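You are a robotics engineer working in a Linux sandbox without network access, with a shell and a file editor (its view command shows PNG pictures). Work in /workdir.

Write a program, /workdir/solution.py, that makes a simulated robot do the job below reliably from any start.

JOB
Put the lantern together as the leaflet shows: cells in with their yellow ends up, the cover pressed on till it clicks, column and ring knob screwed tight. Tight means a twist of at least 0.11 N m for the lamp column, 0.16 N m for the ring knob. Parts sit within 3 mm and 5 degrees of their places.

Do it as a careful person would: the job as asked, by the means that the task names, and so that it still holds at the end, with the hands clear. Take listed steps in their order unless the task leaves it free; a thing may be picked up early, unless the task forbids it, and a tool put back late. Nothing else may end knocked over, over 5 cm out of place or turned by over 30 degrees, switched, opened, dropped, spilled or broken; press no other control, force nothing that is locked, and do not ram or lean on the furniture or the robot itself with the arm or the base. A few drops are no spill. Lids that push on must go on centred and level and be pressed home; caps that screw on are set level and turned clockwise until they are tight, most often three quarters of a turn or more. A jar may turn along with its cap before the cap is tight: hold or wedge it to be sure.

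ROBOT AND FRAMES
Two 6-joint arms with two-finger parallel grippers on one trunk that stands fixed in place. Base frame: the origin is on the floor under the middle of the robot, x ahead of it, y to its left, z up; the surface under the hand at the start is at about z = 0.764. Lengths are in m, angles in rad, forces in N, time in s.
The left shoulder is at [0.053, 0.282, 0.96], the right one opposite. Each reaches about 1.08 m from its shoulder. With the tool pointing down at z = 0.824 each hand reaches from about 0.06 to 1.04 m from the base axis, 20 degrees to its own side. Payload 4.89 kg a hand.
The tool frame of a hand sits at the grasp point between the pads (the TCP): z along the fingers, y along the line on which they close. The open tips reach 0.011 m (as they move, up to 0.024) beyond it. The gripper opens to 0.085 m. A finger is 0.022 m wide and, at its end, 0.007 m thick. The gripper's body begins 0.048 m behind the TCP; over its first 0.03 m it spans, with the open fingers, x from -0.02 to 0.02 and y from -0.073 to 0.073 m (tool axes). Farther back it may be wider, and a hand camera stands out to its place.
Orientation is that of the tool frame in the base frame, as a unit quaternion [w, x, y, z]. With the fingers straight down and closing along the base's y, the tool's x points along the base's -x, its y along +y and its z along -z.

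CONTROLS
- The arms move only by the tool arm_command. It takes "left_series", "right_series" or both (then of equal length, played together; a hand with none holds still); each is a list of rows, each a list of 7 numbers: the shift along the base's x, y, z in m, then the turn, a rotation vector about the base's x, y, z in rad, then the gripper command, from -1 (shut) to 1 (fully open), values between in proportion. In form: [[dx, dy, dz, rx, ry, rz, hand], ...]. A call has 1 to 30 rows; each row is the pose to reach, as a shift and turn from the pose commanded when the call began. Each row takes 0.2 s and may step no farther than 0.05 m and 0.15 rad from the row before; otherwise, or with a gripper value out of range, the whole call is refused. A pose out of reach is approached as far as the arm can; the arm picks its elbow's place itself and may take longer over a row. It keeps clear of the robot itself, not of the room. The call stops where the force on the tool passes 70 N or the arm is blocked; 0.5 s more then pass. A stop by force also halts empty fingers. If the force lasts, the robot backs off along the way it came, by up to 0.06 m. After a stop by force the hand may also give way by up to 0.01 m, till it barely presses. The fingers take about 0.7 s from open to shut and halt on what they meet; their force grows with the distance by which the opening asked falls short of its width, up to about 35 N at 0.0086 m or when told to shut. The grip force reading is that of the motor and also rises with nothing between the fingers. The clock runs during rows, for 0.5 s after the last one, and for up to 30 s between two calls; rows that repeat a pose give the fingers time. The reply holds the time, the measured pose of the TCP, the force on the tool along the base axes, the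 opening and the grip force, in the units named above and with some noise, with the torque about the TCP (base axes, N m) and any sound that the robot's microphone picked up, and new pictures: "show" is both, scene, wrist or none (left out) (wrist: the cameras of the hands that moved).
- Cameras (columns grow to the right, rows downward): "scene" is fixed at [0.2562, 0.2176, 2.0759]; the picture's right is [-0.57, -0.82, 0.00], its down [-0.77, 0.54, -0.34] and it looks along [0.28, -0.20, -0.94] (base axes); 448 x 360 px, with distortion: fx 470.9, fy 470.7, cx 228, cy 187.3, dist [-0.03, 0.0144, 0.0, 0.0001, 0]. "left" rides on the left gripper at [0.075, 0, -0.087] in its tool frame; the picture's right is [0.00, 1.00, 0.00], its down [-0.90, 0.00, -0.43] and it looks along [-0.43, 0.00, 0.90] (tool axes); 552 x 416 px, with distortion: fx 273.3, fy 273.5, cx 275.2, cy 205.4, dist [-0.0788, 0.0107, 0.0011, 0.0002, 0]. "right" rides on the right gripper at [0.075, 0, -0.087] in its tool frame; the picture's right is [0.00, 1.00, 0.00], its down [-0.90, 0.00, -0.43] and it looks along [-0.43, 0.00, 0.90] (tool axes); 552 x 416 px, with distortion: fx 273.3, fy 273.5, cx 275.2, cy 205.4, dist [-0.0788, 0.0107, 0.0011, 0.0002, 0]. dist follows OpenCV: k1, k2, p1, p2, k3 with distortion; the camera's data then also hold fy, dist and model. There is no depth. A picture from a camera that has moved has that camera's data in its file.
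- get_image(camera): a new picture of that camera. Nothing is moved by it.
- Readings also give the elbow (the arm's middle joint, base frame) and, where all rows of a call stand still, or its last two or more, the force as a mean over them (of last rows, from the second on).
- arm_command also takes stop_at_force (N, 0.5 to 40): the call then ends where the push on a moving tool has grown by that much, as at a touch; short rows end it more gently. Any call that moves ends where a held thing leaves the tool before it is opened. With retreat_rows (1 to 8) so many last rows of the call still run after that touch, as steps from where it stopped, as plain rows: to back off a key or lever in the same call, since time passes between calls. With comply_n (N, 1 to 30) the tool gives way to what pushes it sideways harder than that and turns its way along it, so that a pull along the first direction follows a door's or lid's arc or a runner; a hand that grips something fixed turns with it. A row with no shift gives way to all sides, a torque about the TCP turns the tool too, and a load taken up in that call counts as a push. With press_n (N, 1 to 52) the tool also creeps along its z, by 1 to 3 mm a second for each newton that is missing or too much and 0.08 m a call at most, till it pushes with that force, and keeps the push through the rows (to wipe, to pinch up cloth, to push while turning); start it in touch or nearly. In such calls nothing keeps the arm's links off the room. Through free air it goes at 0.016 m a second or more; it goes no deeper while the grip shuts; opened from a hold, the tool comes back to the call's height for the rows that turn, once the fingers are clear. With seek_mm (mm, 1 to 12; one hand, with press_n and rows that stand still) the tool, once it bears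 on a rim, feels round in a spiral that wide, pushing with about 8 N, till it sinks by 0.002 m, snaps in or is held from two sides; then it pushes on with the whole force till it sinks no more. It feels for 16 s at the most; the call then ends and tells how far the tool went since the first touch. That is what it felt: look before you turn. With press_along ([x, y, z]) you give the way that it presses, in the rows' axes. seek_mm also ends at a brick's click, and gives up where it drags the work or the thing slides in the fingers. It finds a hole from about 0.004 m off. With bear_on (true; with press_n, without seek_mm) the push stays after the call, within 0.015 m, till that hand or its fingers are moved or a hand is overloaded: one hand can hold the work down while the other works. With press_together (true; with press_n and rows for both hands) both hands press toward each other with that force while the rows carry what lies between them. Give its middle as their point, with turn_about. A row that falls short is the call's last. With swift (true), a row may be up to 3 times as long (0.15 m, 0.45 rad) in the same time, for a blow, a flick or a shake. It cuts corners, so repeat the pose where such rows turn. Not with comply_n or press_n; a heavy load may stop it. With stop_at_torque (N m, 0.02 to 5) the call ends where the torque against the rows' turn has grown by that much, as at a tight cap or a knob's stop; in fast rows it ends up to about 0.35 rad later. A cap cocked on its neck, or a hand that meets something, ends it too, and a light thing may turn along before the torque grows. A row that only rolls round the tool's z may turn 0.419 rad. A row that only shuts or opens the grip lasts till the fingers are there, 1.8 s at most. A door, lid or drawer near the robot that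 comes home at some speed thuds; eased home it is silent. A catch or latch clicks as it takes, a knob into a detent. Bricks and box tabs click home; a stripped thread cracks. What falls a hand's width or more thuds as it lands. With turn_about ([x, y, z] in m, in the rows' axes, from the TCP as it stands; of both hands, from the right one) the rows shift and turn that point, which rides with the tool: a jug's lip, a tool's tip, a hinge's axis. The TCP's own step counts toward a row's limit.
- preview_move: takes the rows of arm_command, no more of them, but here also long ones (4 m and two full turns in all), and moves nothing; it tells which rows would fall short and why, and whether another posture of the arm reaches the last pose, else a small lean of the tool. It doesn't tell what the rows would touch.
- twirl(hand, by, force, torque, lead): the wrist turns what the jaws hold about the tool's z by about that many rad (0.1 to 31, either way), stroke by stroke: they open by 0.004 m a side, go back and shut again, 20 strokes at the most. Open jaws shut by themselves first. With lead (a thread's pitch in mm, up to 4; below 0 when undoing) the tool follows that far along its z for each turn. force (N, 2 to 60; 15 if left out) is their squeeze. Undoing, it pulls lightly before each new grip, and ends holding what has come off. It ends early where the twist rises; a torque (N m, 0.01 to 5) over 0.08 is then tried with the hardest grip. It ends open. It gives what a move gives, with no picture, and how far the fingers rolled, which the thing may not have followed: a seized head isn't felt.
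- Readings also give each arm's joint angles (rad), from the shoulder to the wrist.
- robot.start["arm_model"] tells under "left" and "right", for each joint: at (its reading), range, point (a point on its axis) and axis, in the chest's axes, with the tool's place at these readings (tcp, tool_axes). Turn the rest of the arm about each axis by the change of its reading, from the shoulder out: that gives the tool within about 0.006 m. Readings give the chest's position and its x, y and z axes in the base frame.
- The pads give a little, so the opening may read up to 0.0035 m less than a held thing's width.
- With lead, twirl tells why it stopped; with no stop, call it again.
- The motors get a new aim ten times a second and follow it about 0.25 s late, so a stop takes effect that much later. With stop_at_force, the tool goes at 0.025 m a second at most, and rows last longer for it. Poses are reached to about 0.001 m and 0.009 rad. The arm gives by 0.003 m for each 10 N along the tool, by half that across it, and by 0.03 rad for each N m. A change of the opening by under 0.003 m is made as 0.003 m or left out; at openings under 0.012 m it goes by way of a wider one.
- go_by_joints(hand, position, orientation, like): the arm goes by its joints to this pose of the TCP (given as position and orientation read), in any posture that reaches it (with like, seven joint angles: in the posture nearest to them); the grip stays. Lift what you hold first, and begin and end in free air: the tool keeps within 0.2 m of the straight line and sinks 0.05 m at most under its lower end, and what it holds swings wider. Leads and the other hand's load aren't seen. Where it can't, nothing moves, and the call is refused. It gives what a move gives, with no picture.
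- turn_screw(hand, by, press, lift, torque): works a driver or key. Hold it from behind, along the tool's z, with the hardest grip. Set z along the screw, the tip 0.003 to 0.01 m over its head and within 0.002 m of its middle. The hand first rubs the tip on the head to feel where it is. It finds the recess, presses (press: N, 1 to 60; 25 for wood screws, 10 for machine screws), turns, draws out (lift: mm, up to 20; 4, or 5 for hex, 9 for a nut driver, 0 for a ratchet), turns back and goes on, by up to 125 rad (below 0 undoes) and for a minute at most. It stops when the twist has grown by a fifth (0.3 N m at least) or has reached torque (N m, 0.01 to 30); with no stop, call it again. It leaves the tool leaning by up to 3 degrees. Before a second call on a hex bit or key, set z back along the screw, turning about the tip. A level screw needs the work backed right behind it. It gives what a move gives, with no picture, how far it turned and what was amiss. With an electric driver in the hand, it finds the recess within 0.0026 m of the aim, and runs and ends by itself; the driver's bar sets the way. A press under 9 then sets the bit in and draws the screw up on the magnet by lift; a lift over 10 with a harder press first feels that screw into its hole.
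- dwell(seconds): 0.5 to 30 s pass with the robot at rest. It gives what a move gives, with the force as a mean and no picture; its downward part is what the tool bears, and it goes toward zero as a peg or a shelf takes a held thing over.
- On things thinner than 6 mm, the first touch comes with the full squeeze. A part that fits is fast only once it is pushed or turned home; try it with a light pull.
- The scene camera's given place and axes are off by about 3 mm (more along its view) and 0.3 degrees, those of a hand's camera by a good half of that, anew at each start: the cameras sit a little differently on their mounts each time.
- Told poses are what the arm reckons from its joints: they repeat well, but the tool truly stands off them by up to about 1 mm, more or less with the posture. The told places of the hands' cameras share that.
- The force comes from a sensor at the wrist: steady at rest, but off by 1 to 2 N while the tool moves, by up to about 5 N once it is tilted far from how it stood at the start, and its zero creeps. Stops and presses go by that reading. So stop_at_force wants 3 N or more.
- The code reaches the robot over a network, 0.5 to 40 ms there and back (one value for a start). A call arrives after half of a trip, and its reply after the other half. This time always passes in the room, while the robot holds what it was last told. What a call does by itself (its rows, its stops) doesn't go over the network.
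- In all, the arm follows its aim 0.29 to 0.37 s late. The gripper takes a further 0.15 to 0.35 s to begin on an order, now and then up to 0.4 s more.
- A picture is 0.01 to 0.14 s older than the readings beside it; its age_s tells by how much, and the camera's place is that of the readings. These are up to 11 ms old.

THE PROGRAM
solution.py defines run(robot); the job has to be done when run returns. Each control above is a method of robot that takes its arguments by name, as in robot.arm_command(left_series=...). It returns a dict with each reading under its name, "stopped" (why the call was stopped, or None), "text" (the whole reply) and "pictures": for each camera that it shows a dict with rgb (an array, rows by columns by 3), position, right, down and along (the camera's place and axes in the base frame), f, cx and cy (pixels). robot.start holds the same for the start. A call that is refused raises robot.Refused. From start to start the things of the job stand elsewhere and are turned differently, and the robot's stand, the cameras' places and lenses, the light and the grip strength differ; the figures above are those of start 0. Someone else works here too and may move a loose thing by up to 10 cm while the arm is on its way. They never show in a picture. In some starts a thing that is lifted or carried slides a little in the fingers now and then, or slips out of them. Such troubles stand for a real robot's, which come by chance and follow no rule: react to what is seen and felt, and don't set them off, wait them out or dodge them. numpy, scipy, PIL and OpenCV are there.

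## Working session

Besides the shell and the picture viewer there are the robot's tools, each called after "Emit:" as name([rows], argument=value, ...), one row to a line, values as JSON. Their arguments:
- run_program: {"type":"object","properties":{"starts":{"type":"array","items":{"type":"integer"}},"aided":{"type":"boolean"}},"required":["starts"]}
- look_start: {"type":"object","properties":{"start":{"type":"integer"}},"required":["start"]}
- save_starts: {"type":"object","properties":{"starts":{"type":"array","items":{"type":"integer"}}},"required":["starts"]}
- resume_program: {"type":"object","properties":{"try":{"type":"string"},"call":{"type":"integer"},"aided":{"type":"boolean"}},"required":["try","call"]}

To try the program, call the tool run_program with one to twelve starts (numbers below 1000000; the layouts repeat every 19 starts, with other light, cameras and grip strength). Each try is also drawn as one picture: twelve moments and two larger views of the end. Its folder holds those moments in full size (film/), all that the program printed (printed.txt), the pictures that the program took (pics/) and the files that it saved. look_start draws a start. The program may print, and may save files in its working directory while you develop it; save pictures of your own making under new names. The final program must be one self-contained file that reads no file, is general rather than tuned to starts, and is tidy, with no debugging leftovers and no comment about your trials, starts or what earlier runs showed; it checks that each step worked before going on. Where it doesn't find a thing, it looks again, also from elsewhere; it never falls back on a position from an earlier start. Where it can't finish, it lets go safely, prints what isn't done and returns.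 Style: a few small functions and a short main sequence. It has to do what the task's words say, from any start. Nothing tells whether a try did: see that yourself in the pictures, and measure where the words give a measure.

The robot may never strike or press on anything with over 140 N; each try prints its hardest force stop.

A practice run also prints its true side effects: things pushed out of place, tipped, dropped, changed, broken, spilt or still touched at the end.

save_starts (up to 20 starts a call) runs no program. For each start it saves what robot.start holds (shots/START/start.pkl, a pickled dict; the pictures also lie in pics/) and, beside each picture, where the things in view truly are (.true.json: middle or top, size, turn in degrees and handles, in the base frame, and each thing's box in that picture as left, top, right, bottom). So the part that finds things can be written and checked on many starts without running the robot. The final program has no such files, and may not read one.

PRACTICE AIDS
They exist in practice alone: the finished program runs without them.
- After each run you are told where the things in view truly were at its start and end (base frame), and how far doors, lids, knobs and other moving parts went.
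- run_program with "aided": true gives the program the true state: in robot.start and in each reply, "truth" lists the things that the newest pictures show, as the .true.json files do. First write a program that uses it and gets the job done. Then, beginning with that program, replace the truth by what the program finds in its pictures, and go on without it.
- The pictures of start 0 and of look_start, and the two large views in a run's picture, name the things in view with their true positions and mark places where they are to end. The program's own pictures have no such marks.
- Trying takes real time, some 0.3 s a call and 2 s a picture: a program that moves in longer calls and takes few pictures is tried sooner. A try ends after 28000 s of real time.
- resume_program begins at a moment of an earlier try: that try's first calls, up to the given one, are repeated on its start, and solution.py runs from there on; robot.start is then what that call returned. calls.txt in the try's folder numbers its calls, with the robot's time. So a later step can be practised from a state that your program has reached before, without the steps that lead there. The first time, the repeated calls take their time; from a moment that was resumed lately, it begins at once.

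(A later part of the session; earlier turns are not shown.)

View /workdir/runs/016_start0/film.png

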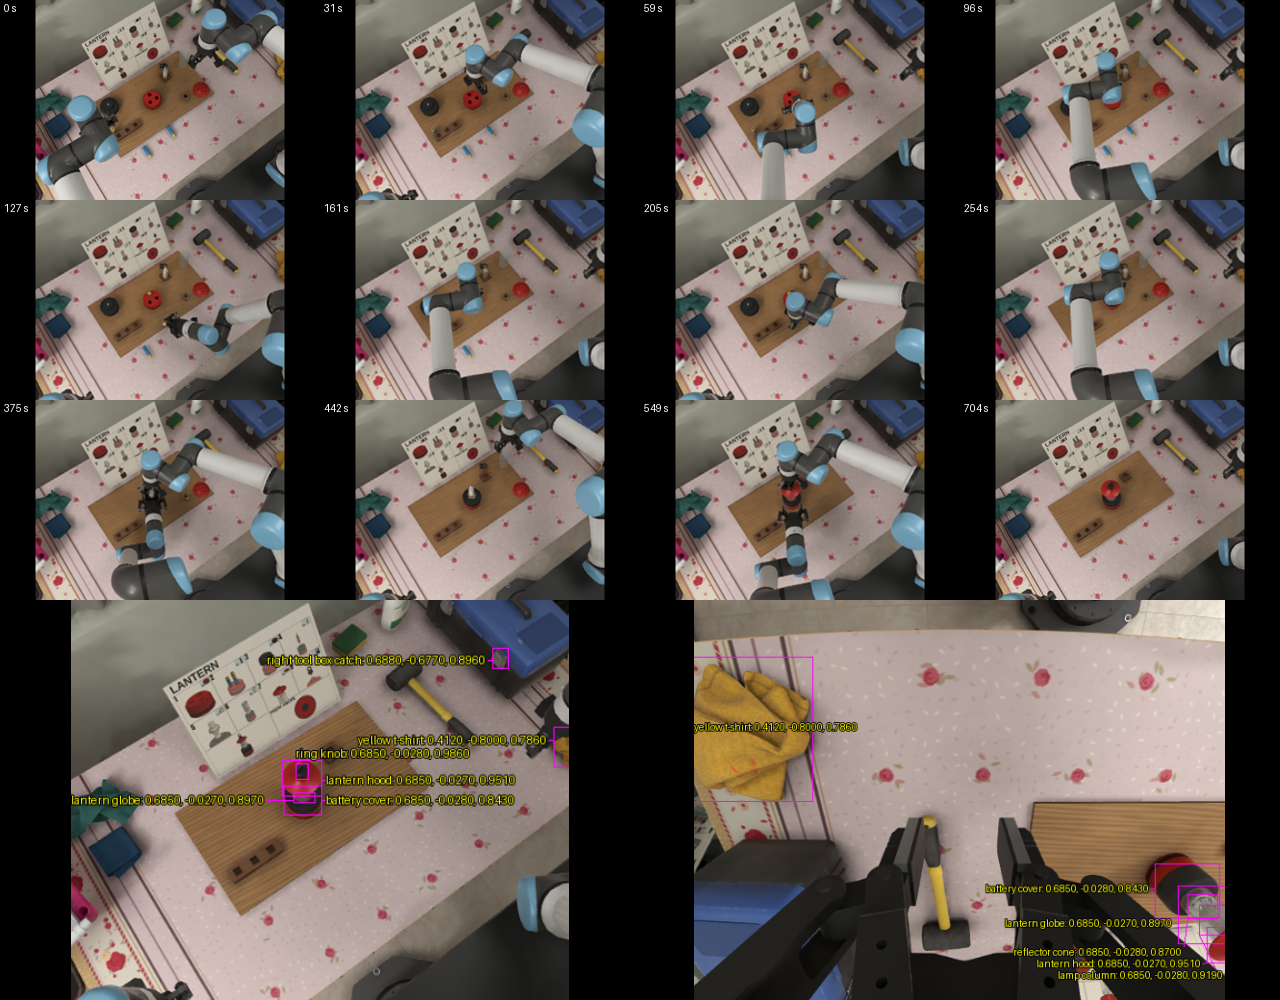

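Emit:
run_program(starts=[1,3,5,6,7,8,9,10], aided=true)

```text
start 1: the program ran to its end; ended at 763 s after 367 calls; force stops 0; side effects: none; picture: runs/017_start1/film.png
truly, at the start (base frame, m): rechargeable cell middle [0.791, 0.295, 0.804], turned -34.0 degrees; rechargeable cell middle [0.649, 0.115, 0.804], turned 75.0 degrees; rechargeable cell middle [0.772, 0.221, 0.804], turned 48.0 degrees; reflector cone middle [0.675, -0.08, 0.781], turned -90.0 degrees; lantern globe middle [0.857, -0.185, 0.819], turned -177.0 degrees; lantern hood middle [0.634, -0.205, 0.785], turned -110.0 degrees; battery cover middle [0.89, 0.21, 0.802], turned -109.0 degrees; lamp column middle [0.863, -0.12, 0.829], turned -90.0 degrees; ring knob middle [0.936, -0.132, 0.786], turned -3.0 degrees; lantern base middle [0.783, 0.02, 0.796], turned -90.0 degrees; lantern parts board middle [0.793, 0.02, 0.776], turned -90.0 degrees
truly, at the end (base frame, m): reflector cone middle [0.784, 0.024, 0.87], turned -46.0 degrees; lantern globe middle [0.784, 0.024, 0.897], turned -155.0 degrees; lantern hood middle [0.784, 0.025, 0.951], turned -82.0 degrees; battery cover middle [0.784, 0.024, 0.843], turned -112.0 degrees; lamp column middle [0.784, 0.024, 0.919], turned -149.0 degrees; ring knob middle [0.784, 0.024, 0.986], turned 15.0 degrees; yellow t-shirt middle [0.512, -0.75, 0.786], its own corners (two of the hem, then the upper outer ends) [[0.461, -0.773, 0.767], [0.516, -0.744, 0.766], [0.544, -0.812, 0.765], [0.468, -0.635, 0.765]], the middle of its top edge [0.557, -0.715, 0.766], 22% lying open
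truly, parts that move: right tool box catch turns from 0 (shut) to 100 (open) degrees: 0 at the start, 0 to 0 on the way, 0 at the end; tool box lid turns from 0 (shut) to 105 (open) degrees: -0 at the start, -0 to -0 on the way, -0 at the end; left tool box catch turns from 0 (shut) to 100 (open) degrees: 0 at the start, 0 to 0 on the way, 0 at the end
[174] Looking again: the cone is no longer where it was.
[277] Looking again: the knob is not held as it should be.
[364] The lantern is together.
calls 367 clock 763 real 618 cpu 46

start 3: the program ran to its end; ended at 655 s after 317 calls; force stops 0; side effects: none; picture: runs/017_start3/film.png
truly, at the start (base frame, m): rechargeable cell middle [0.755, 0.366, 0.773], turned -180.0 degrees; rechargeable cell middle [0.624, 0.133, 0.804], turned -45.0 degrees; rechargeable cell middle [0.626, 0.094, 0.804], turned -14.0 degrees; reflector cone middle [0.73, -0.079, 0.781], turned 85.0 degrees; lantern globe middle [0.61, -0.154, 0.819], turned 28.0 degrees; lantern hood middle [0.654, -0.282, 0.785], turned -28.0 degrees; battery cover middle [0.803, 0.22, 0.802], turned -90.0 degrees; lamp column middle [0.813, -0.12, 0.829], turned -90.0 degrees; ring knob middle [0.881, 0.242, 0.786], turned 2.0 degrees; lantern base middle [0.733, 0.02, 0.796], turned -90.0 degrees; lantern parts board middle [0.743, 0.02, 0.776], turned -90.0 degrees; blue cloth middle [0.9, 0.495, 0.776], its own corners [[0.855, 0.543, 0.767], [0.851, 0.534, 0.773], [0.835, 0.524, 0.773], [0.853, 0.542, 0.785]], 29% lying open
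truly, at the end (base frame, m): reflector cone middle [0.733, 0.019, 0.87], turned -35.0 degrees; lantern globe middle [0.734, 0.02, 0.897], turned 46.0 degrees; lantern hood middle [0.734, 0.02, 0.951], turned -4.0 degrees; battery cover middle [0.734, 0.019, 0.843], turned -101.0 degrees; lamp column middle [0.734, 0.019, 0.919], turned -81.0 degrees; ring knob middle [0.734, 0.019, 0.986], turned -79.0 degrees; yellow t-shirt middle [0.462, -0.75, 0.786], its own corners (two of the hem, then the upper outer ends) [[0.411, -0.773, 0.767], [0.466, -0.744, 0.766], [0.494, -0.812, 0.765], [0.418, -0.635, 0.765]], the middle of its top edge [0.507, -0.715, 0.766], 22% lying open; right tool box catch middle [0.738, -0.627, 0.896], turned to 0.0 degrees (shut 0.0, open 100.0)
truly, parts that move: right tool box catch turns from 0 (shut) to 100 (open) degrees: 0 at the start, 0 to 0 on the way, 0 at the end; left tool box catch turns from 0 (shut) to 100 (open) degrees: 0 at the start, 0 to 0 on the way, 0 at the end; tool box lid turns from 0 (shut) to 105 (open) degrees: -0 at the start, -0 to -0 on the way, -0 at the end
[314] The lantern is together.
calls 317 clock 655 real 567 cpu 41

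start 5: the program ran to its end; ended at 512 s after 262 calls; force stops 0; side effects: none; picture: runs/017_start5/film.png
truly, at the start (base frame, m): rechargeable cell middle [0.72, 0.368, 0.804], turned -77.0 degrees; rechargeable cell middle [0.558, 0.054, 0.804], turned 32.0 degrees; rechargeable cell middle [0.52, 0.02, 0.804], turned -162.0 degrees; reflector cone middle [0.521, -0.046, 0.781], turned -12.0 degrees; lantern globe middle [0.68, -0.134, 0.819], turned 76.0 degrees; lantern hood middle [0.498, -0.195, 0.785], turned -91.0 degrees; battery cover middle [0.739, 0.215, 0.802], turned 142.0 degrees; lamp column middle [0.713, -0.07, 0.829], turned -90.0 degrees; ring knob middle [0.795, 0.085, 0.786], turned 178.0 degrees; lantern base middle [0.633, 0.07, 0.796], turned -90.0 degrees; lantern parts board middle [0.643, 0.07, 0.776], turned -90.0 degrees; rubber mallet middle [0.66, -0.4, 0.793], turned 6.0 degrees
truly, at the end (base frame, m): reflector cone middle [0.633, 0.07, 0.87], turned 159.0 degrees; lantern globe middle [0.68, -0.134, 0.819], turned 76.0 degrees; lantern hood middle [0.498, -0.195, 0.785], turned -91.0 degrees; battery cover middle [0.633, 0.07, 0.843], turned 136.0 degrees; lamp column middle [0.633, 0.07, 0.918], turned -107.0 degrees; ring knob middle [0.792, 0.086, 0.786], turned 178.0 degrees; right tool box catch middle [0.638, -0.577, 0.896], turned to 0.0 degrees (shut 0.0, open 100.0); yellow t-shirt middle [0.362, -0.7, 0.786], its own corners (two of the hem, then the upper outer ends) [[0.311, -0.723, 0.767], [0.366, -0.694, 0.766], [0.394, -0.762, 0.765], [0.318, -0.585, 0.765]], the middle of its top edge [0.407, -0.665, 0.766], 22% lying open; tool box lid middle [0.75, -0.687, 0.93], turned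 to -0.0 degrees (shut 0.0, open 105.0)
truly, parts that move: tool box lid turns from 0 (shut) to 105 (open) degrees: -0 at the start, -0 to -0 on the way, -0 at the end; left tool box catch turns from 0 (shut) to 100 (open) degrees: 0 at the start, 0 to 0 on the way, 0 at the end; right tool box catch turns from 0 (shut) to 100 (open) degrees: 0 at the start, 0 to 0 on the way, 0 at the end; spray bottle trigger turns from 0 (shut) to 20 (open) degrees: -0 at the start, -0 to -0 on the way, -0 at the end
[167] Looking again: the cone is not held as it should be.
[207] Looking again: no cone is found that can be taken.
[243] Looking again: no cone is found that can be taken.
[261] Stopped: no cone is found that can be taken. Not done: cone, globe, hood, knob.
calls 262 clock 512 real 371 cpu 47

start 6: the program ran to its end; ended at 639 s after 283 calls; force stops 0; side effects: none; picture: runs/017_start6/film.png
truly, at the start (base frame, m): rechargeable cell middle [0.801, 0.249, 0.804], turned -39.0 degrees; rechargeable cell middle [0.622, -0.004, 0.804], turned -54.0 degrees; rechargeable cell middle [0.58, 0.141, 0.804], turned 5.0 degrees; reflector cone middle [0.705, -0.133, 0.781], turned -51.0 degrees; lantern globe middle [0.855, -0.313, 0.819], turned -24.0 degrees; lantern hood middle [0.718, -0.29, 0.785], turned 103.0 degrees; battery cover middle [0.781, 0.144, 0.802], turned -97.0 degrees; lamp column middle [0.813, -0.17, 0.829], turned -90.0 degrees; ring knob middle [0.873, 0.144, 0.786], turned -157.0 degrees; lantern base middle [0.733, -0.03, 0.796], turned -90.0 degrees; blue cloth middle [0.9, 0.445, 0.776], its own corners [[0.855, 0.493, 0.767], [0.851, 0.484, 0.773], [0.835, 0.474, 0.773], [0.853, 0.492, 0.785]], 29%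 lying open; lantern parts board middle [0.743, -0.03, 0.776], turned -90.0 degrees
truly, at the end (base frame, m): reflector cone middle [0.73, -0.032, 0.87], turned -64.0 degrees; lantern globe middle [0.731, -0.033, 0.897], turned -10.0 degrees; lantern hood middle [0.731, -0.033, 0.951], turned 116.0 degrees; battery cover middle [0.731, -0.032, 0.843], turned -115.0 degrees; lamp column middle [0.731, -0.032, 0.919], turned -87.0 degrees; ring knob middle [0.731, -0.032, 0.986], turned -90.0 degrees; right tool box catch middle [0.738, -0.677, 0.896], turned to 0.0 degrees (shut 0.0, open 100.0)
truly, parts that move: right tool box catch turns from 0 (shut) to 100 (open) degrees: 0 at the start, 0 to 0 on the way, 0 at the end; left tool box catch turns from 0 (shut) to 100 (open) degrees: 0 at the start, 0 to 0 on the way, 0 at the end; spray bottle trigger turns from 0 (shut) to 20 (open) degrees: -0 at the start, -0 to -0 on the way, -0 at the end
[280] The lantern is together.
calls 283 clock 639 real 560 cpu 37

start 7: the program ran to its end; ended at 615 s after 312 calls; force stops 0; side effects: none; picture: runs/017_start7/film.png
truly, at the start (base frame, m): rechargeable cell middle [0.796, 0.364, 0.773], turned 0.0 degrees; rechargeable cell middle [0.681, 0.163, 0.804], turned 51.0 degrees; rechargeable cell middle [0.647, 0.201, 0.804], turned 20.0 degrees; reflector cone middle [0.691, -0.099, 0.781], turned -70.0 degrees; lantern globe middle [0.849, -0.198, 0.819], turned -56.0 degrees; lantern hood middle [0.701, -0.203, 0.785], turned -36.0 degrees; battery cover middle [0.894, 0.269, 0.802], turned -46.0 degrees; lamp column middle [0.863, -0.12, 0.829], turned -90.0 degrees; ring knob middle [0.851, 0.161, 0.786], turned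 30.0 degrees; lantern base middle [0.783, 0.02, 0.796], turned -90.0 degrees; lantern parts board middle [0.793, 0.02, 0.776], turned -90.0 degrees
truly, at the end (base frame, m): reflector cone middle [0.671, -0.019, 0.781], turned -74.0 degrees; lantern globe middle [0.849, -0.198, 0.819], turned -56.0 degrees; lantern hood middle [0.701, -0.203, 0.785], turned -36.0 degrees; battery cover middle [0.78, 0.024, 0.843], turned -71.0 degrees; lamp column middle [0.78, 0.024, 0.918], turned -122.0 degrees; ring knob middle [0.849, 0.16, 0.786], turned 30.0 degrees; yellow t-shirt middle [0.512, -0.75, 0.786], its own corners (two of the hem, then the upper outer ends) [[0.461, -0.773, 0.767], [0.516, -0.744, 0.766], [0.544, -0.812, 0.765], [0.468, -0.635, 0.765]], the middle of its top edge [0.557, -0.715, 0.766], 22% lying open
truly, parts that move: right tool box catch turns from 0 (shut) to 100 (open) degrees: 0 at the start, 0 to 0 on the way, 0 at the end; tool box lid turns from 0 (shut) to 105 (open) degrees: -0 at the start, -0 to -0 on the way, -0 at the end; left tool box catch turns from 0 (shut) to 100 (open) degrees: 0 at the start, 0 to 0 on the way, 0 at the end
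[226] Looking again: the cone does not go onto its seat.
[259] Looking again: the cone is no longer where it was.
[284] Looking again: the cone is no longer where it was.
[309] Stopped: the cone is no longer where it was. Not done: cone, globe, hood, knob.
calls 312 clock 615 real 441 cpu 45

start 8: the program ran to its end; ended at 682 s after 342 calls; force stops 0; side effects: none; picture: runs/017_start8/film.png
truly, at the start (base frame, m): rechargeable cell middle [0.605, 0.371, 0.773], turned 0.0 degrees; rechargeable cell middle [0.483, -0.02, 0.804], turned -155.0 degrees; rechargeable cell middle [0.527, 0.21, 0.804], turned -13.0 degrees; reflector cone middle [0.573, -0.075, 0.781], turned 139.0 degrees; lantern globe middle [0.796, -0.22, 0.819], turned -123.0 degrees; lantern hood middle [0.485, -0.232, 0.785], turned 33.0 degrees; battery cover middle [0.674, 0.135, 0.802], turned 81.0 degrees; lamp column middle [0.713, -0.12, 0.829], turned -90.0 degrees; ring knob middle [0.786, 0.234, 0.786], turned -151.0 degrees; lantern base middle [0.633, 0.02, 0.796], turned -90.0 degrees; lantern parts board middle [0.643, 0.02, 0.776], turned -90.0 degrees; blue cloth middle [0.8, 0.495, 0.776], its own corners [[0.755, 0.543, 0.767], [0.751, 0.534, 0.773], [0.735, 0.524, 0.773], [0.753, 0.542, 0.785]], 29% lying open
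truly, at the end (base frame, m): reflector cone middle [0.634, 0.022, 0.87], turned 122.0 degrees; lantern globe middle [0.634, 0.022, 0.897], turned -93.0 degrees; lantern hood middle [0.634, 0.022, 0.951], turned 58.0 degrees; battery cover middle [0.634, 0.021, 0.843], turned 64.0 degrees; ring knob middle [0.634, 0.021, 0.986], turned 46.0 degrees; right tool box catch middle [0.638, -0.627, 0.896], turned to 0.0 degrees (shut 0.0, open 100.0); yellow t-shirt middle [0.362, -0.75, 0.786], its own corners (two of the hem, then the upper outer ends) [[0.311, -0.773, 0.767], [0.366, -0.744, 0.766], [0.394, -0.812, 0.765], [0.318, -0.635, 0.765]], the middle of its top edge [0.407, -0.715, 0.766], 22% lying open
truly, parts that move: right tool box catch turns from 0 (shut) to 100 (open) degrees: 0 at the start, 0 to 0 on the way, 0 at the end; spray bottle trigger turns from 0 (shut) to 20 (open) degrees: -0 at the start, -0 to -0 on the way, -0 at the end; left tool box catch turns from 0 (shut) to 100 (open) degrees: 0 at the start, 0 to 0 on the way, 0 at the end; tool box lid turns from 0 (shut) to 105 (open) degrees: -0 at the start, -0 to -0 on the way, -0 at the end
[339] The lantern is together.
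calls 342 clock 682 real 635 cpu 37

start 9: the program ran to its end; ended at 541 s after 287 calls; force stops 0; side effects: none; picture: runs/017_start9/film.png
truly, at the start (base frame, m): rechargeable cell middle [0.723, 0.369, 0.804], turned -45.0 degrees; rechargeable cell middle [0.763, 0.195, 0.804], turned 24.0 degrees; rechargeable cell middle [0.634, 0.229, 0.804], turned 143.0 degrees; reflector cone middle [0.665, -0.019, 0.781], turned -50.0 degrees; lantern globe middle [0.922, -0.179, 0.819], turned 69.0 degrees; lantern hood middle [0.774, -0.106, 0.785], turned -29.0 degrees; battery cover middle [0.829, 0.308, 0.802], turned 14.0 degrees; lamp column middle [0.863, -0.07, 0.829], turned -90.0 degrees; ring knob middle [0.91, -0.009, 0.786], turned 134.0 degrees; yellow t-shirt middle [0.512, -0.7, 0.786], its own corners (two of the hem, then the upper outer ends) [[0.461, -0.723, 0.767], [0.516, -0.694, 0.766], [0.544, -0.762, 0.765], [0.468, -0.585, 0.765]], the middle of its top edge [0.557, -0.665, 0.766], 22% lying open; right tool box catch middle [0.788, -0.577, 0.896], turned to 0.0 degrees (shut 0.0, open 100.0); lantern base middle [0.783, 0.07, 0.796], turned -90.0 degrees
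truly, at the end (base frame, m): reflector cone middle [0.786, 0.068, 0.87], turned -80.0 degrees; lantern globe middle [0.787, 0.069, 0.897], turned 99.0 degrees; lantern hood middle [0.787, 0.069, 0.951], turned -15.0 degrees; battery cover middle [0.786, 0.068, 0.843], turned -6.0 degrees; lamp column middle [0.786, 0.068, 0.918], turned -74.0 degrees; ring knob middle [0.878, 0.045, 0.786], turned 27.0 degrees; yellow t-shirt middle [0.512, -0.7, 0.786], its own corners (two of the hem, then the upper outer ends) [[0.461, -0.723, 0.767], [0.516, -0.694, 0.766], [0.544, -0.762, 0.765], [0.468, -0.585, 0.765]], the middle of its top edge [0.557, -0.665, 0.766], 22% lying open; right tool box catch middle [0.788, -0.577, 0.896], turned to 0.0 degrees (shut 0.0, open 100.0)
truly, parts that move: right tool box catch turns from 0 (shut) to 100 (open) degrees: 0 at the start, 0 to 0 on the way, 0 at the end; spray bottle trigger turns from 0 (shut) to 20 (open) degrees: -0 at the start, -0 to -0 on the way, -0 at the end; left tool box catch turns from 0 (shut) to 100 (open) degrees: 0 at the start, 0 to 0 on the way, 0 at the end; tool box lid turns from 0 (shut) to 105 (open) degrees: -0 at the start, -0 to -0 on the way, -0 at the end
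[212] Looking again: the knob is no longer where it was.
[232] Looking again: no knob is found that can be taken.
[268] Looking again: no knob is found that can be taken.
[286] Stopped: no knob is found that can be taken. Not done: knob.
calls 287 clock 541 real 398 cpu 48

start 10: the program ran to its end; ended at 710 s after 348 calls; force stops 0; side effects: none; picture: runs/017_start10/film.png
truly, at the start (base frame, m): rechargeable cell middle [0.776, 0.26, 0.804], turned -57.0 degrees; rechargeable cell middle [0.65, 0.066, 0.804], turned -141.0 degrees; rechargeable cell middle [0.676, 0.168, 0.804], turned -140.0 degrees; reflector cone middle [0.892, -0.298, 0.781], turned -82.0 degrees; lantern globe middle [0.614, -0.233, 0.817], turned -90.0 degrees; lantern hood middle [0.762, -0.157, 0.785], turned 1.0 degrees; battery cover middle [0.904, 0.069, 0.802], turned 174.0 degrees; lamp column middle [0.863, -0.17, 0.829], turned -90.0 degrees; ring knob middle [0.922, -0.055, 0.786], turned -54.0 degrees; lantern base middle [0.783, -0.03, 0.796], turned -90.0 degrees; lantern parts board middle [0.793, -0.03, 0.776], turned -90.0 degrees
truly, at the end (base frame, m): reflector cone middle [0.785, -0.031, 0.87], turned -83.0 degrees; lantern globe middle [0.786, -0.031, 0.897], turned 127.0 degrees; lantern hood middle [0.786, -0.031, 0.951], turned 13.0 degrees; battery cover middle [0.785, -0.031, 0.843], turned 152.0 degrees; lamp column middle [0.785, -0.031, 0.919], turned -88.0 degrees; ring knob middle [0.785, -0.031, 0.986], turned 99.0 degrees
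truly, parts that move: spray bottle trigger turns from 0 (shut) to 20 (open) degrees: -0 at the start, -0 to -0 on the way, -0 at the end; right tool box catch turns from 0 (shut) to 100 (open) degrees: 0 at the start, 0 to 0 on the way, 0 at the end
[81] Looking again: the cell is not held as it should be.
[205] Looking again: the globe is not held as it should be.
[345] The lantern is together.
calls 348 clock 710 real 597 cpu 48
```

```bash
cd /workdir; show(){ awk -v a=$2 -v b=$3 '{n=substr($1,2)+0; if(n>=a&&n<=b) print}' runs/$1/log.txt | cut -c1-${4:-210}; }; echo == 5; show 017_start5 140 262; echo == 7; show 017_start7 185 312; echo == 9; show 017_start9 200 290
```

```text
== 5
[149 306s]   lantern True 0.57 last 0.74 [631.3, 68.7, 772.6] err [0.3, 0.7, 0.6] tilt 0.0/0
[149 306s] plan cone ('right', 2.22, 'direct', 'hand', [9.9, 0.0, 25.7])
[155 323s]   refit cone 0.37 moved [-2.5, 1.0, -0.0] err [-0.0, -0.3, 0.4] tilt 8.5/0
[157 324s]   refit cone 0.31 moved [1.9, 0.5, -0.0] err [1.9, 0.1, 0.4] tilt 6.1/0
[158 326s]     arm_command r {'stop_at_force': 6} p [530.0, -46.6, 799.9] F [-0.3, 0.7, -0.7] gap 0.0645  []
[165 343s]   gauge 0.33 [7.7, -0.3, 28.5] ax [-0.628, 0.001, -0.779] err [0.3, 0.6, 0.2] tilt 1.5/6
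[165 343s]   lantern True 0.58 last 0.60 [630.8, 68.9, 772.6] err [-0.2, 0.9, 0.6] tilt 0.0/0
[165 343s]   goal [618.9, 69.2, 888.7]
[167 347s]     arm_command r {'stop_at_force': 5} p [618.8, 69.0, 937.6] F [-0.2, -2.1, 3.3] gap 0.0273 STOP ['stopped in row 8 (right hand): the held thing left the tool; the commanded pose is now the measured
[167 347s] PRINT Looking again: the cone is not held as it should be.
[188 381s]   lantern True 0.58 last 0.61 [633.2, 68.8, 772.7] err [0.2, -1.2, 0.7] tilt 0.0/0
[188 381s]   refit hood 0.58 moved [0.3, 0.4, 0.4] err [-0.3, 1.1, 0.3] tilt 0.0/0
[188 381s]   refit knob 0.58 moved [-2.4, -1.4, -0.0] err [0.3, -2.3, -0.7] tilt 90.0/90
[188 381s]   refit cone 0.10 moved [2.1, 0.6, 1.1] err [-0.2, -0.4, 1.7] tilt 0.4/0
[188 381s]   refit globe 0.34 moved [0.2, -0.1, 0.3] err [-0.2, 0.6, 0.8] tilt 0.4/0
[207 414s]   lantern True 0.53 last 0.60 [633.4, 68.6, 772.7] err [0.4, -1.4, 0.7] tilt 0.0/0
[207 414s]   refit hood 0.70 moved [-0.3, -0.1, -0.2] err [-0.6, 0.9, -0.2] tilt 0.1/0
[207 414s]   refit knob 0.66 moved [0.2, -0.1, 0.1] err [0.5, -2.4, -0.6] tilt 90.0/90
[207 414s]   refit globe 0.25 moved [-0.5, 0.0, 0.0] err [-0.7, 0.6, 0.5] tilt 0.1/0
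[207 414s] survey hood 0.70 knob 0.66~ globe 0.25
[207 414s] PRINT Looking again: no cone is found that can be taken.
[225 445s]   lantern True 0.57 last 0.63 [633.0, 68.9, 772.7] err [-0.0, -1.1, 0.7] tilt 0.0/0
[225 445s]   refit hood 0.60 moved [0.4, 0.3, 0.2] err [-0.2, 1.3, 0.1] tilt 0.0/0
[225 445s]   refit knob 0.55 moved [-0.3, 0.0, -0.0] err [0.1, -2.3, -0.7] tilt 90.0/90
[225 445s]   refit cone 0.11 moved [-0.3, 0.6, 0.0] err [0.1, -0.8, 0.7] tilt 0.9/0
[225 445s]   refit globe 0.38 moved [0.6, 0.1, 0.2] err [-0.1, 0.7, 0.7] tilt 0.2/0
[243 476s]   lantern True 0.53 last 0.60 [633.2, 68.5, 772.7] err [0.2, -1.5, 0.7] tilt 0.0/0
[243 476s]   refit hood 0.70 moved [-0.2, -0.1, -0.1] err [-0.4, 1.2, -0.1] tilt 0.0/0
[243 476s]   refit knob 0.67 moved [0.1, -0.1, 0.1] err [0.2, -2.4, -0.6] tilt 90.0/90
[243 476s]   refit globe 0.25 moved [-0.5, -0.0, -0.2] err [-0.6, 0.7, 0.3] tilt 0.2/0
[243 476s] survey hood 0.70 knob 0.67~ globe 0.23
[243 476s] PRINT Looking again: no cone is found that can be taken.
[261 506s]   lantern True 0.58 last 0.63 [633.0, 68.7, 772.7] err [-0.0, -1.3, 0.7] tilt 0.0/0
[261 506s]   refit hood 0.62 moved [-0.0, 0.0, 0.3] err [-0.4, 1.2, 0.2] tilt 0.0/0
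[261 506s]   refit knob 0.57 moved [0.1, 0.0, 0.1] err [0.3, -2.4, -0.6] tilt 90.0/90
[261 506s]   refit cone 0.09 moved [-0.1, 0.5, 0.1] err [0.1, -1.0, 0.8] tilt 1.1/0
[261 506s]   refit globe 0.36 moved [0.7, -0.1, 0.3] err [0.2, 0.5, 0.8] tilt 0.2/0
[261 506s] survey hood 0.62 knob 0.57~ cone 0.21 globe 0.36
[261 506s] plan cone None
[261 506s] PRINT Stopped: no cone is found that can be taken. Not done: cone, globe, hood, knob.
== 7
[186 378s]   lantern True 0.60 last 0.62 [782.9, 19.6, 772.1] err [-0.1, -0.4, 0.1] tilt 0.0/0
[186 378s] plan cone ('right', 2.33, 'direct', 'hand', [9.9, 0.0, 25.7])
[192 394s]   refit cone 0.52 moved [1.2, -0.4, 0.0] err [0.3, -0.1, 0.0] tilt 0.0/0
[194 395s]   refit cone 0.43 moved [0.1, 0.1, 0.2] err [0.4, -0.1, 0.2] tilt 0.0/0
[195 397s]     arm_command r {'stop_at_force': 6} p [682.9, -101.9, 797.9] F [-1.7, 0.7, 0.0] gap 0.0644  []
[201 405s]   gauge 0.33 [13.1, 0.1, 21.1] ax [-0.639, -0.001, -0.769] err [-7.2, -0.5, 1.5] tilt 0.4/1
[201 405s]   lantern True 0.62 last 0.61 [783.0, 19.7, 772.1] err [-0.0, -0.3, 0.1] tilt 0.0/0
[201 405s]   goal [779.6, 19.6, 885.7]
[203 409s]     arm_command r {'stop_at_force': 5} p [779.8, 19.7, 966.3] F [-1.2, 0.2, -0.2] gap 0.0437 STOP []
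[204 427s]     arm_command r {'press_n': 8, 'press_along': [0, 0, -1], 'seek_mm': 3} p [777.1, 19.2, 962.6] F [-1.0, 2.1, 7.4] gap 0.0437  ['the right tool went since the first touch: [-0.0027, -0.0003, -0.0032
[207 430s]     arm_command r {'stop_at_force': 5} p [776.9, 19.3, 961.6] F [-2.4, 1.1, -0.2] gap 0.0437 STOP []
[210 432s]   gauge 0.29 [13.6, 0.2, 21.0] ax [-0.646, -0.002, -0.763] err [-7.6, 0.2, 1.4] tilt 0.3/18
[210 432s]   lantern True 0.61 last 0.63 [784.0, 19.8, 772.1] err [0.0, -0.2, 0.1] tilt 0.0/0
[210 432s]   goal [780.8, 19.7, 885.9]
[212 436s]     arm_command r {'stop_at_force': 5} p [780.3, 19.3, 962.6] F [-2.5, 1.4, 0.9] gap 0.0437 STOP []
[213 453s]     arm_command r {'press_n': 8, 'press_along': [0, 0, -1], 'seek_mm': 3} p [780.7, 21.0, 957.9] F [-3.6, 1.6, 7.4] gap 0.0437  ['the right tool went since the first touch: [0.0002, 0.0018, -0.0046]'
[216 456s]     arm_command r {'stop_at_force': 5} p [780.9, 20.8, 957.9] F [-2.1, 1.1, 0.6] gap 0.0437 STOP []
[219 458s]   gauge 0.28 [13.5, 0.3, 20.5] ax [-0.639, -0.003, -0.769] err [-7.0, -0.3, 1.5] tilt 0.2/15
[219 458s]   lantern True 0.62 last 0.61 [783.9, 21.3, 772.1] err [-0.1, 0.3, 0.1] tilt 0.0/0
[219 458s]   goal [781.1, 21.1, 885.5]
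[221 462s]     arm_command r {'stop_at_force': 5} p [780.4, 21.9, 963.6] F [-2.7, 0.3, 0.3] gap 0.0437 STOP []
[222 479s]     arm_command r {'press_n': 8, 'press_along': [0, 0, -1], 'seek_mm': 3} p [774.1, 22.9, 955.1] F [-0.4, -3.0, 7.6] gap 0.0437  ['the right tool went since the first touch: [-0.0059, 0.0014, -0.0081
[225 482s]     arm_command r {'stop_at_force': 5} p [773.3, 24.0, 953.3] F [-1.1, 0.4, -2.6] gap 0.0437 STOP []
[226 484s] PRINT Looking again: the cone does not go onto its seat.
[230 489s]   gauge 0.25 [14.2, 0.2, 19.7] ax [-0.646, -0.002, -0.763] err [-7.3, -1.8, 0.8] tilt 0.7/10
[232 491s]     arm_command r {'stop_at_force': 4} p [662.5, -21.3, 799.7] F [-1.2, 0.1, 0.1] gap 0.0437 STOP []
[254 526s]   lantern True 0.56 last 0.50 [781.0, 23.9, 772.1] err [1.0, -0.1, 0.1] tilt 0.0/0
[254 526s]   refit hood 0.80 moved [0.4, -0.5, -0.0] err [-0.2, -0.4, -0.1] tilt 0.1/0
[254 526s]   refit knob 0.68 moved [-3.0, -0.8, 0.1] err [-0.1, 0.4, -0.6] tilt 90.0/90
[254 526s]   refit cone 0.02 moved [-3.9, 3.9, -0.1] err [108.9, 44.2, 89.0] tilt 0.4/0
[254 526s]   refit cone 0.51 moved [6.7, 1.3, -0.2] err [-0.1, -0.4, -0.2] tilt 0.0/0
[254 526s]   refit globe 0.49 moved [-0.2, -0.5, 0.1] err [0.1, -0.7, 0.6] tilt 0.1/0
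[254 526s] survey hood 0.80 knob 0.68~ cone 0.51 globe 0.49
[254 526s] plan cone ('right', 2.35, 'direct', 'hand', [9.9, 0.0, 25.7])
[257 532s]   refit cone 0.45 moved [0.6, 0.3, 0.1] err [0.5, -0.1, 0.1] tilt 0.0/0
[259 533s]   refit cone 0.16 moved [0.4, 0.5, -0.2] err [0.9, 0.4, -0.1] tilt 0.0/0
[259 533s] PRINT Looking again: the cone is no longer where it was.
[279 564s]   lantern True 0.36 last 0.16 [780.1, 23.8, 772.1] err [0.1, -0.2, 0.1] tilt 0.0/0
[279 564s]   refit hood 0.76 moved [0.0, 0.1, -0.2] err [-0.2, -0.3, -0.3] tilt 0.1/0
[279 564s]   refit knob 0.60 moved [0.5, -0.8, -0.4] err [0.5, -0.3, -1.1] tilt 90.0/90
[279 564s]   refit cone 0.02 moved [-2.1, -1.4, -0.7] err [107.9, 41.6, 88.4] tilt 1.0/0
[279 564s]   refit cone 0.45 moved [-1.0, -0.3, 0.0] err [-0.5, -0.4, 0.1] tilt 0.0/0
[279 564s]   refit globe 0.45 moved [0.1, -0.0, 0.3] err [0.1, -0.8, 0.8] tilt 0.1/0
[279 564s] survey hood 0.76 knob 0.60~ cone 0.45 globe 0.45
[279 564s] plan cone ('right', 2.35, 'direct', 'hand', [9.9, 0.0, 25.7])
[282 569s]   refit cone 0.46 moved [0.9, 0.3, 0.0] err [0.4, -0.1, 0.0] tilt 0.0/0
[284 570s]   refit cone 0.14 moved [0.2, 0.3, -0.1] err [0.5, 0.2, -0.0] tilt 0.0/0
[284 570s] PRINT Looking again: the cone is no longer where it was.
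[304 601s]   lantern False 0.30 last 0.17 [780.1, 23.8, 772.1] err [0.1, -0.2, 0.1] tilt 0.0/0
[304 601s]   refit hood 0.68 moved [-0.3, 0.4, -0.7] err [-0.5, 0.1, -0.7] tilt 0.1/0
[304 601s]   refit knob 0.59 moved [-0.6, 0.8, -0.1] err [-0.2, 0.5, -0.8] tilt 90.0/90
[304 601s]   refit cone 0.02 moved [-0.0, 1.3, 0.1] err [109.1, 44.1, 89.2] tilt 0.5/0
[304 601s]   refit cone 0.40 moved [-1.3, 0.8, -0.3] err [-0.9, 0.7, -0.2] tilt 0.0/0
[304 601s]   refit globe 0.46 moved [0.3, 0.6, -0.3] err [0.4, -0.2, 0.2] tilt 0.1/0
[304 601s] survey hood 0.68 knob 0.59~ cone 0.40 globe 0.46
[304 601s] plan cone ('right', 2.35, 'direct', 'hand', [9.9, 0.0, 25.7])
[307 607s]   refit cone 0.50 moved [0.7, -0.9, 0.1] err [-0.3, -0.2, 0.1] tilt 0.0/0
[309 608s]   refit cone 0.15 moved [0.2, 0.1, -0.2] err [-0.1, -0.1, -0.2] tilt 0.1/0
[309 608s] PRINT Stopped: the cone is no longer where it was. Not done: cone, globe, hood, knob.
== 9
[201 393s]   gauge 0.73 [-0.0, 0.0, 41.2] ax [0.002, -0.0, -1.0] err [0.1, 0.3, 0.7] tilt 0.2/0
[201 393s]   lantern True 0.36 last 0.08 [787.1, 69.8, 772.2] err [2.1, 1.8, 0.2] tilt 0.0/0
[201 393s]   goal [787.1, 69.8, 979.5]
[203 397s]     arm_command l {'stop_at_force': 5} p [787.5, 68.7, 979.8] F [-1.4, -0.4, 0.6] gap 0.0295 STOP []
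[206 399s]   lantern True 0.43 last 0.63 [787.3, 68.8, 772.3] err [1.3, 0.8, 0.3] tilt 0.0/0
[206 399s] plan knob ('right', 1.28, [0.688, -0.025, 0.785], 'hand', [7.5, 0.0, 18.3])
[210 409s]   refit knob 0.58 moved [-2.0, 3.1, 0.1] err [-0.4, 1.4, -0.6] tilt 90.0/90
[212 410s]   refit knob 0.01 moved [-0.8, -0.3, -0.1] err [29.8, -51.9, -0.7] tilt 90.0/90
[212 410s] PRINT Looking again: the knob is no longer where it was.
[232 438s]   lantern True 0.37 last 0.32 [786.5, 69.0, 772.3] err [0.5, 1.0, 0.3] tilt 0.0/0
[232 438s]   refit knob 0.02 moved [-2.2, 5.5, 0.2] err [-92.9, 29.4, 200.2] tilt 0.2/90
[232 438s]   refit knob 0.02 moved [-2.3, 7.5, -0.1] err [27.3, -44.2, -0.8] tilt 90.0/90
[232 438s] survey knob 0.20
[232 438s] plan knob None
[232 438s] PRINT Looking again: no knob is found that can be taken.
[250 471s]   lantern True 0.34 last 0.34 [786.6, 68.9, 772.4] err [0.6, 0.9, 0.4] tilt 0.1/0
[250 471s]   refit knob 0.02 moved [-1.3, -2.2, -0.3] err [-92.8, 21.8, 199.7] tilt 1.4/90
[250 471s]   refit knob 0.19 moved [1.4, 1.7, -0.0] err [44.9, 440.6, -0.3] tilt 6.9/90
[268 504s]   lantern True 0.44 last 0.12 [785.7, 68.6, 772.4] err [-0.3, 0.6, 0.4] tilt 0.1/0
[268 504s] survey 
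[268 504s] PRINT Looking again: no knob is found that can be taken.
[286 533s]   lantern True 0.44 last 0.14 [786.0, 68.8, 772.4] err [-0.0, 0.8, 0.4] tilt 0.2/0
[286 533s]   refit knob 0.02 moved [-5.7, 3.3, 0.1] err [-98.0, 26.9, 200.2] tilt 0.4/90
[286 533s] survey knob 0.23
[286 533s] plan knob None
[286 533s] PRINT Stopped: no knob is found that can be taken. Not done: knob.
```

```bash
cd /workdir && cat > dev/show.sh <<'E'
#!/bin/sh
awk -v a=$2 -v b=$3 '{n=substr($1,2)+0; if(n>=a&&n<=b) print}' /workdir/runs/$1/log.txt | cut -c1-${4:-210}
E
chmod +x dev/show.sh; echo == 1; dev/show.sh 017_start1 168 200; dev/show.sh 017_start1 262 320;  echo == 10; dev/show.sh 017_start10 62 125; dev/show.sh 017_start10 190 260; cat dev/mont.py; cat dev/lib.py
```

```text
== 1
[172 362s]   refit cone 0.47 moved [0.5, -0.6, 0.0] err [0.3, 0.2, 0.0] tilt 0.0/0
[174 363s]   refit cone 0.01 moved [3.6, 1.0, -0.0] err [-30.2, 31.2, 0.0] tilt 0.0/0
[174 363s] PRINT Looking again: the cone is no longer where it was.
[194 392s]   lantern True 0.48 last 0.40 [784.1, 23.1, 772.6] err [-0.9, 0.1, 0.6] tilt 0.0/0
[194 392s]   refit hood 0.66 moved [-0.1, 0.2, -0.1] err [0.2, 0.6, -0.1] tilt 0.0/0
[194 392s]   refit knob 0.58 moved [-3.4, 0.0, 0.0] err [-0.5, 1.6, -0.7] tilt 90.0/90
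[194 392s]   refit cone 0.03 moved [-2.4, 1.5, -0.2] err [41.5, 163.3, 89.5] tilt 0.9/0
[194 392s]   refit cone 0.01 moved [6.7, -5.0, -0.0] err [-59.0, 54.2, 0.0] tilt 0.0/0
[194 392s]   refit globe 0.39 moved [-0.1, 0.2, 0.3] err [0.6, 0.8, 0.8] tilt 0.1/0
[263 503s]     arm_command l {'stop_at_force': 5} p [784.4, 23.8, 980.5] F [-0.6, -0.4, 1.7] gap 0.032 STOP []
[266 505s]   lantern True 0.45 last 0.48 [784.1, 23.7, 772.7] err [0.1, 0.7, 0.7] tilt 0.1/0
[266 505s] plan knob ('right', 1.86, [0.693, -0.07, 0.772], 'hand', [4.7, -0.0, 33.9])
[271 519s]   refit knob 0.49 moved [-0.7, -0.6, -0.0] err [-0.1, 0.8, -0.7] tilt 90.0/90
[273 520s]   refit knob 0.46 moved [-0.2, 0.1, -0.0] err [-0.3, 0.9, -0.7] tilt 90.0/90
[274 522s]     arm_command r {'stop_at_force': 6} p [932.8, -139.8, 801.8] F [0.6, -0.2, -1.5] gap 0.0473  []
[277 526s]     arm_command r {} p [933.0, -139.9, 836.5] F [0.5, -0.6, -2.1] gap 0.0 STOP ['stopped in row 1 (right hand): the held thing left the tool; the commanded pose is now the measured one']
[277 526s] PRINT Looking again: the knob is not held as it should be.
[299 560s]   lantern True 0.52 last 0.00 [784.0, 23.7, 772.6] err [0.0, 0.7, 0.6] tilt 0.2/0
[299 560s]   refit knob 0.01 moved [-1.0, -1.9, 0.1] err [-154.9, 169.9, 202.5] tilt 0.7/104
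[299 560s] survey knob 0.44~
[299 560s] plan knob ('right', 1.99, [0.693, -0.07, 0.772], 'hand', [5.4, 0.0, 31.6])
[303 572s]   refit knob 0.32 moved [1.4, -0.8, -0.0] err [1.3, 0.8, 0.5] tilt 81.5/104
[305 573s]   refit knob 0.31 moved [-0.4, -1.0, 0.0] err [0.9, -0.1, 0.5] tilt 81.4/104
[306 576s]     arm_command r {'stop_at_force': 6} p [937.5, -155.4, 801.2] F [0.5, 0.5, -1.3] gap 0.0473  []
[313 587s]   gauge 0.41 [6.1, 0.1, 32.6] ax [-0.704, 0.002, -0.71] err [0.2, 0.2, 0.2] tilt 0.6/5
[315 589s]     arm_command r {'stop_at_force': 4} p [677.1, -78.8, 801.4] F [1.2, 0.1, 2.0] gap 0.0275 STOP []
[317 592s] plan knob ('left', 0.63, 'direct', 'hand', [0.0, 0.0, 28.1])
== 10
[62 108s]   refit cell 0.63 moved [0.1, -0.1, 0.0] err [-1.2, 0.4, 0.1] tilt 0.0/0
[63 110s]     arm_command l {'stop_at_force': 6} p [674.2, 168.4, 842.3] F [-0.2, 0.2, 0.0] gap 0.038  []
[67 114s]   gauge 0.51 [-0.2, 0.3, 69.8] ax [0.0, -0.002, -1.0] err [-1.6, 0.1, -0.2] tilt 0.2/1
[67 114s]   lantern True 0.65 last 0.00 [781.8, -29.5, 771.9] err [-1.2, 0.5, -0.1] tilt 0.0/0
[67 114s]   goal [769.9, -8.7, 847.7]
[69 119s]     arm_command l {'stop_at_force': 5} p [770.0, -8.7, 848.2] F [0.0, -0.5, 0.7] gap 0.0179 STOP []
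[72 121s]   lantern True 0.65 last 0.49 [782.5, -29.5, 772.0] err [-1.5, 0.5, -0.0] tilt 0.0/0
[72 121s] plan cell ('left', 0.81, 'direct', 'hand', [0.0, 0.0, 70.6])
[76 126s]   refit cell 0.50 moved [-0.3, 0.4, 0.0] err [-1.1, 0.0, 0.0] tilt 0.1/0
[78 127s]   refit cell 0.65 moved [-0.2, 0.0, -0.0] err [-1.3, 0.1, -0.0] tilt 0.1/0
[79 129s]     arm_command l {'stop_at_force': 6} p [775.2, 260.1, 841.9] F [0.0, -0.3, 0.5] gap 0.038  []
[81 131s] PRINT Looking again: the cell is not held as it should be.
[101 156s]   lantern True 0.38 last 0.32 [783.4, -29.6, 772.0] err [-0.6, 0.4, -0.0] tilt 0.0/0
[101 156s]   refit hood 0.54 moved [-0.6, -0.1, -0.0] err [-0.7, 0.7, -0.1] tilt 0.0/0
[101 156s]   refit cover 0.40 moved [-0.4, 0.3, -0.1] err [-1.7, -0.3, 0.4] tilt 0.1/0
[101 156s]   refit cell 0.02 moved [-0.7, -0.6, -0.2] err [-2.5, -41.8, -0.2] tilt 0.6/0
[101 156s]   refit column 0.56 moved [-0.6, -0.2, -0.1] err [-0.7, -0.4, -0.1] tilt 0.1/0
[101 156s]   refit knob 0.49 moved [-1.7, -1.2, -0.0] err [-1.5, -1.1, -0.7] tilt 90.0/90
[101 156s]   refit cone 0.39 moved [0.2, 0.2, 0.1] err [-0.9, 0.0, 0.1] tilt 0.0/0
[101 156s]   refit globe 0.25 moved [-0.4, 1.2, 1.0] err [0.2, -0.7, -0.5] tilt 16.0/16
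[101 156s] survey hood 0.54 cover 0.40 cell 0.63 column 0.56 knob 0.49~ cone 0.39 globe 0.23
[101 156s] plan cell ('left', 0.81, 'direct', 'hand', [0.0, 0.0, 70.6])
[105 174s]   refit cell 0.50 moved [0.1, 0.3, 0.0] err [-1.3, 0.2, 0.0] tilt 0.1/0
[107 176s]   refit cell 0.63 moved [-0.2, -0.0, 0.0] err [-1.5, 0.2, 0.0] tilt 0.0/0
[108 178s]     arm_command l {'stop_at_force': 6} p [774.4, 257.8, 842.6] F [-0.2, -0.3, 0.6] gap 0.0377  []
[114 185s]   gauge 0.51 [-0.0, 0.5, 70.1] ax [-0.003, -0.003, -1.0] err [-1.9, 0.2, -0.5] tilt 0.4/1
[114 185s]   lantern True 0.61 last 0.42 [782.3, -29.9, 772.0] err [-1.7, 0.1, -0.0] tilt 0.0/0
[114 185s]   goal [770.2, -51.0, 848.1]
[116 190s]     arm_command l {'stop_at_force': 5} p [770.7, -51.5, 848.7] F [0.7, -0.6, 0.7] gap 0.0179 STOP []
[119 192s]   lantern True 0.61 last 0.34 [782.7, -30.0, 772.0] err [-1.3, -0.0, -0.0] tilt 0.0/0
[119 192s] plan cover ('left', 0.97, 'direct', 'hand', [15.0, 0.0, 60.6])
[123 198s]   refit cover 0.55 moved [0.8, 0.5, -0.3] err [-0.9, 0.1, 0.2] tilt 0.1/0
[125 199s]   refit cover 0.48 moved [-0.2, 0.2, 0.1] err [-1.1, 0.3, 0.3] tilt 0.0/0
[192 391s]   gauge 0.48 [8.9, -0.2, 25.5] ax [-0.64, -0.0, -0.769] err [-0.2, 0.7, 0.1] tilt 0.5/1
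[192 391s]   lantern True 0.57 last 0.58 [785.5, -29.6, 772.0] err [-0.5, 1.4, 0.0] tilt 0.0/0
[192 391s]   goal [776.0, -29.4, 886.3]
[194 398s]     arm_command r {'stop_at_force': 5} p [776.3, -29.6, 886.6] F [-0.8, 0.9, 0.6] gap 0.0445 STOP []
[197 401s]   lantern True 0.44 last 0.27 [785.5, -29.6, 772.0] err [-0.5, 1.4, 0.0] tilt 0.0/0
[197 401s] plan globe ('right', 0.61, 'direct', 'hand', [-0.0, -0.0, 87.0])
[199 403s]   refit globe 0.22 moved [0.3, 1.6, 0.5] err [0.7, 0.1, -0.6] tilt 16.3/16
[201 404s]   refit globe 0.24 moved [-0.7, 0.2, 0.7] err [-0.0, 0.3, 0.1] tilt 16.3/16
[202 407s]     arm_command r {'stop_at_force': 6} p [603.1, -233.0, 854.9] F [-0.8, 0.3, 0.2] gap 0.0764  []
[205 410s]     arm_command r {} p [603.2, -233.0, 903.2] F [-0.4, 0.0, -0.2] gap 0.0 STOP ['stopped in row 1 (right hand): the held thing left the tool; the commanded pose is now the measured one']
[205 410s] PRINT Looking again: the globe is not held as it should be.
[226 439s]   lantern True 0.50 last 0.37 [786.2, -30.2, 772.0] err [0.2, 0.8, 0.0] tilt 0.0/0
[226 439s]   refit hood 0.61 moved [0.4, -0.2, -0.1] err [-0.3, 0.5, -0.1] tilt 0.0/0
[226 439s]   refit knob 0.51 moved [0.4, 0.3, -0.1] err [-1.1, -0.9, -0.8] tilt 90.0/90
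[226 439s]   refit globe 0.12 moved [0.4, -6.9, 0.1] err [234.9, 171.5, 104.6] tilt 2.0/90
[226 439s] survey hood 0.61 knob 0.51~ globe 0.36~
[226 439s] plan globe ('right', 1.33, [0.687, -0.268, 0.772], 'hand', [41.8, -0.0, 58.5])
[230 450s]   refit globe 0.35 moved [0.9, 1.2, 0.1] err [0.7, 1.3, -0.1] tilt 90.0/90
[232 452s]   refit globe 0.29 moved [-0.7, 0.2, -0.1] err [-0.0, 1.5, -0.2] tilt 90.0/90
[233 454s]     arm_command r {'stop_at_force': 6} p [529.6, -196.6, 802.3] F [-1.8, -0.9, -0.6] gap 0.0759  []
[240 466s]   gauge 0.46 [43.3, -0.6, 58.4] ax [-0.703, 0.004, -0.711] err [-0.2, 0.4, -0.1] tilt 0.8/1
[242 468s]     arm_command r {'stop_at_force': 4} p [676.0, -269.0, 843.6] F [-0.6, 0.3, 0.7] gap 0.0556 STOP []
[244 470s] plan globe ('right', 0.63, 'direct', 'hand', [0.0, 0.0, 87.0])
[247 474s]   refit globe 0.40 moved [-0.1, 0.2, 0.0] err [-0.7, 0.0, 0.5] tilt 0.0/0
[249 475s]   refit globe 0.47 moved [0.4, 0.0, 0.1] err [-0.2, 0.0, 0.6] tilt 0.1/0
[250 478s]     arm_command r {'stop_at_force': 6} p [686.8, -268.9, 858.9] F [-0.2, -0.1, -0.2] gap 0.0759  []
[255 484s]   gauge 0.43 [0.6, -0.1, 86.8] ax [-0.0, 0.001, -1.0] err [-1.3, 0.2, 0.3] tilt 0.2/0
[255 484s]   lantern True 0.45 last 0.48 [785.6, -29.8, 772.0] err [-0.4, 1.2, 0.0] tilt 0.0/0
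[255 484s]   goal [786.1, -29.6, 935.8]
[257 492s]     arm_command r {'stop_at_force': 5} p [785.8, -29.4, 936.4] F [-0.2, 0.0, 0.4] gap 0.0556 STOP []
[260 494s]   lantern True 0.50 last 0.59 [785.6, -30.3, 772.0] err [-0.4, 0.7, 0.0] tilt 0.0/0
[260 494s] plan hood ('right', 0.39, 'direct', 'hand', [0.0, 0.0, 41.2])
import sys,glob
from PIL import Image, ImageDraw
def mont(files,out,cols=3,crop=None,rot=True,scale=1):
    ims=[]
    for f in files:
        im=Image.open(f).convert('RGB')
        if crop: im=im.crop(crop)
        if rot: im=im.rotate(180)
        if scale!=1: im=im.resize((int(im.width*scale),int(im.height*scale)),Image.LANCZOS)
        ImageDraw.Draw(im).text((2,2),f.split('/')[-1][:-4],fill=(255,255,0))
        ims.append(im)
    w,h=ims[0].size
    M=Image.new('RGB',(w*cols,h*((len(ims)+cols-1)//cols)))
    for i,im in enumerate(ims): M.paste(im,(w*(i%cols),h*(i//cols)))
    M.save(out)
import glob, pickle, json, sys, time
src=''.join(open(f).read() for f in sorted(glob.glob('/workdir/src/[0-9]*.py')))
exec(compile(src,'solution','exec'))
from PIL import Image
NAMES={'rechargeable cell':CELL,'lantern base':BASE,'battery cover':COVER,'lamp column':COLUMN,'reflector cone':CONE,'lantern globe':GLOBE,'lantern hood':HOOD,'ring knob':KNOB}
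def true_part(t,board=None):
    s=NAMES[t['name']]; y=np.radians(t['yaw']); c=np.array(t['centre'])
    if t['tilt']>60: R=turn(UP*y)@turn([np.radians(t['tilt']),0,0])
    elif t['tilt']>2 and board is not None:
        d=c[:2]-board[:2]; k=np.argmax(np.abs(d)-BOARD_HALF); o=np.zeros(3); o[k]=np.sign(d[k])
        R=turn(np.cross(UP,o)*np.radians(t['tilt']))
    else: R=turn(UP*(y+(np.pi/2 if s is BASE else 0)))
    return Part(s,Pose(c-R[:,2]*t['size'][2]/2,R))
def draw(view,parts,others=(),scale=3,half=70,centre=None):
    im=cv2.resize(np.ascontiguousarray(view.lens['rgb']),None,fx=scale,fy=scale,interpolation=cv2.INTER_CUBIC)
    for p in parts:
        _,px,n=contour(view,p,[o for o in [*others,*parts] if o is not p])
        for u in px: cv2.circle(im,tuple(np.round((u+0.5)*scale-0.5).astype(int).tolist()),1,(0,255,0),-1)
    if half is None: return im[::-1,::-1]
    c=view.project((parts[0].middle if centre is None else centre)[None])[0]*scale
    return cv2.getRectSubPix(im,(int(2*half*scale),)*2,tuple(c.tolist()))[::-1,::-1]
def sheet(ims,cols,f='/workdir/tmp/a.png'):
    ims=list(ims)+[np.zeros_like(ims[0])]*(-len(ims)%cols)
    Image.fromarray(np.vstack([np.hstack(ims[i:i+cols]) for i in range(0,len(ims),cols)])).save(f)
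```

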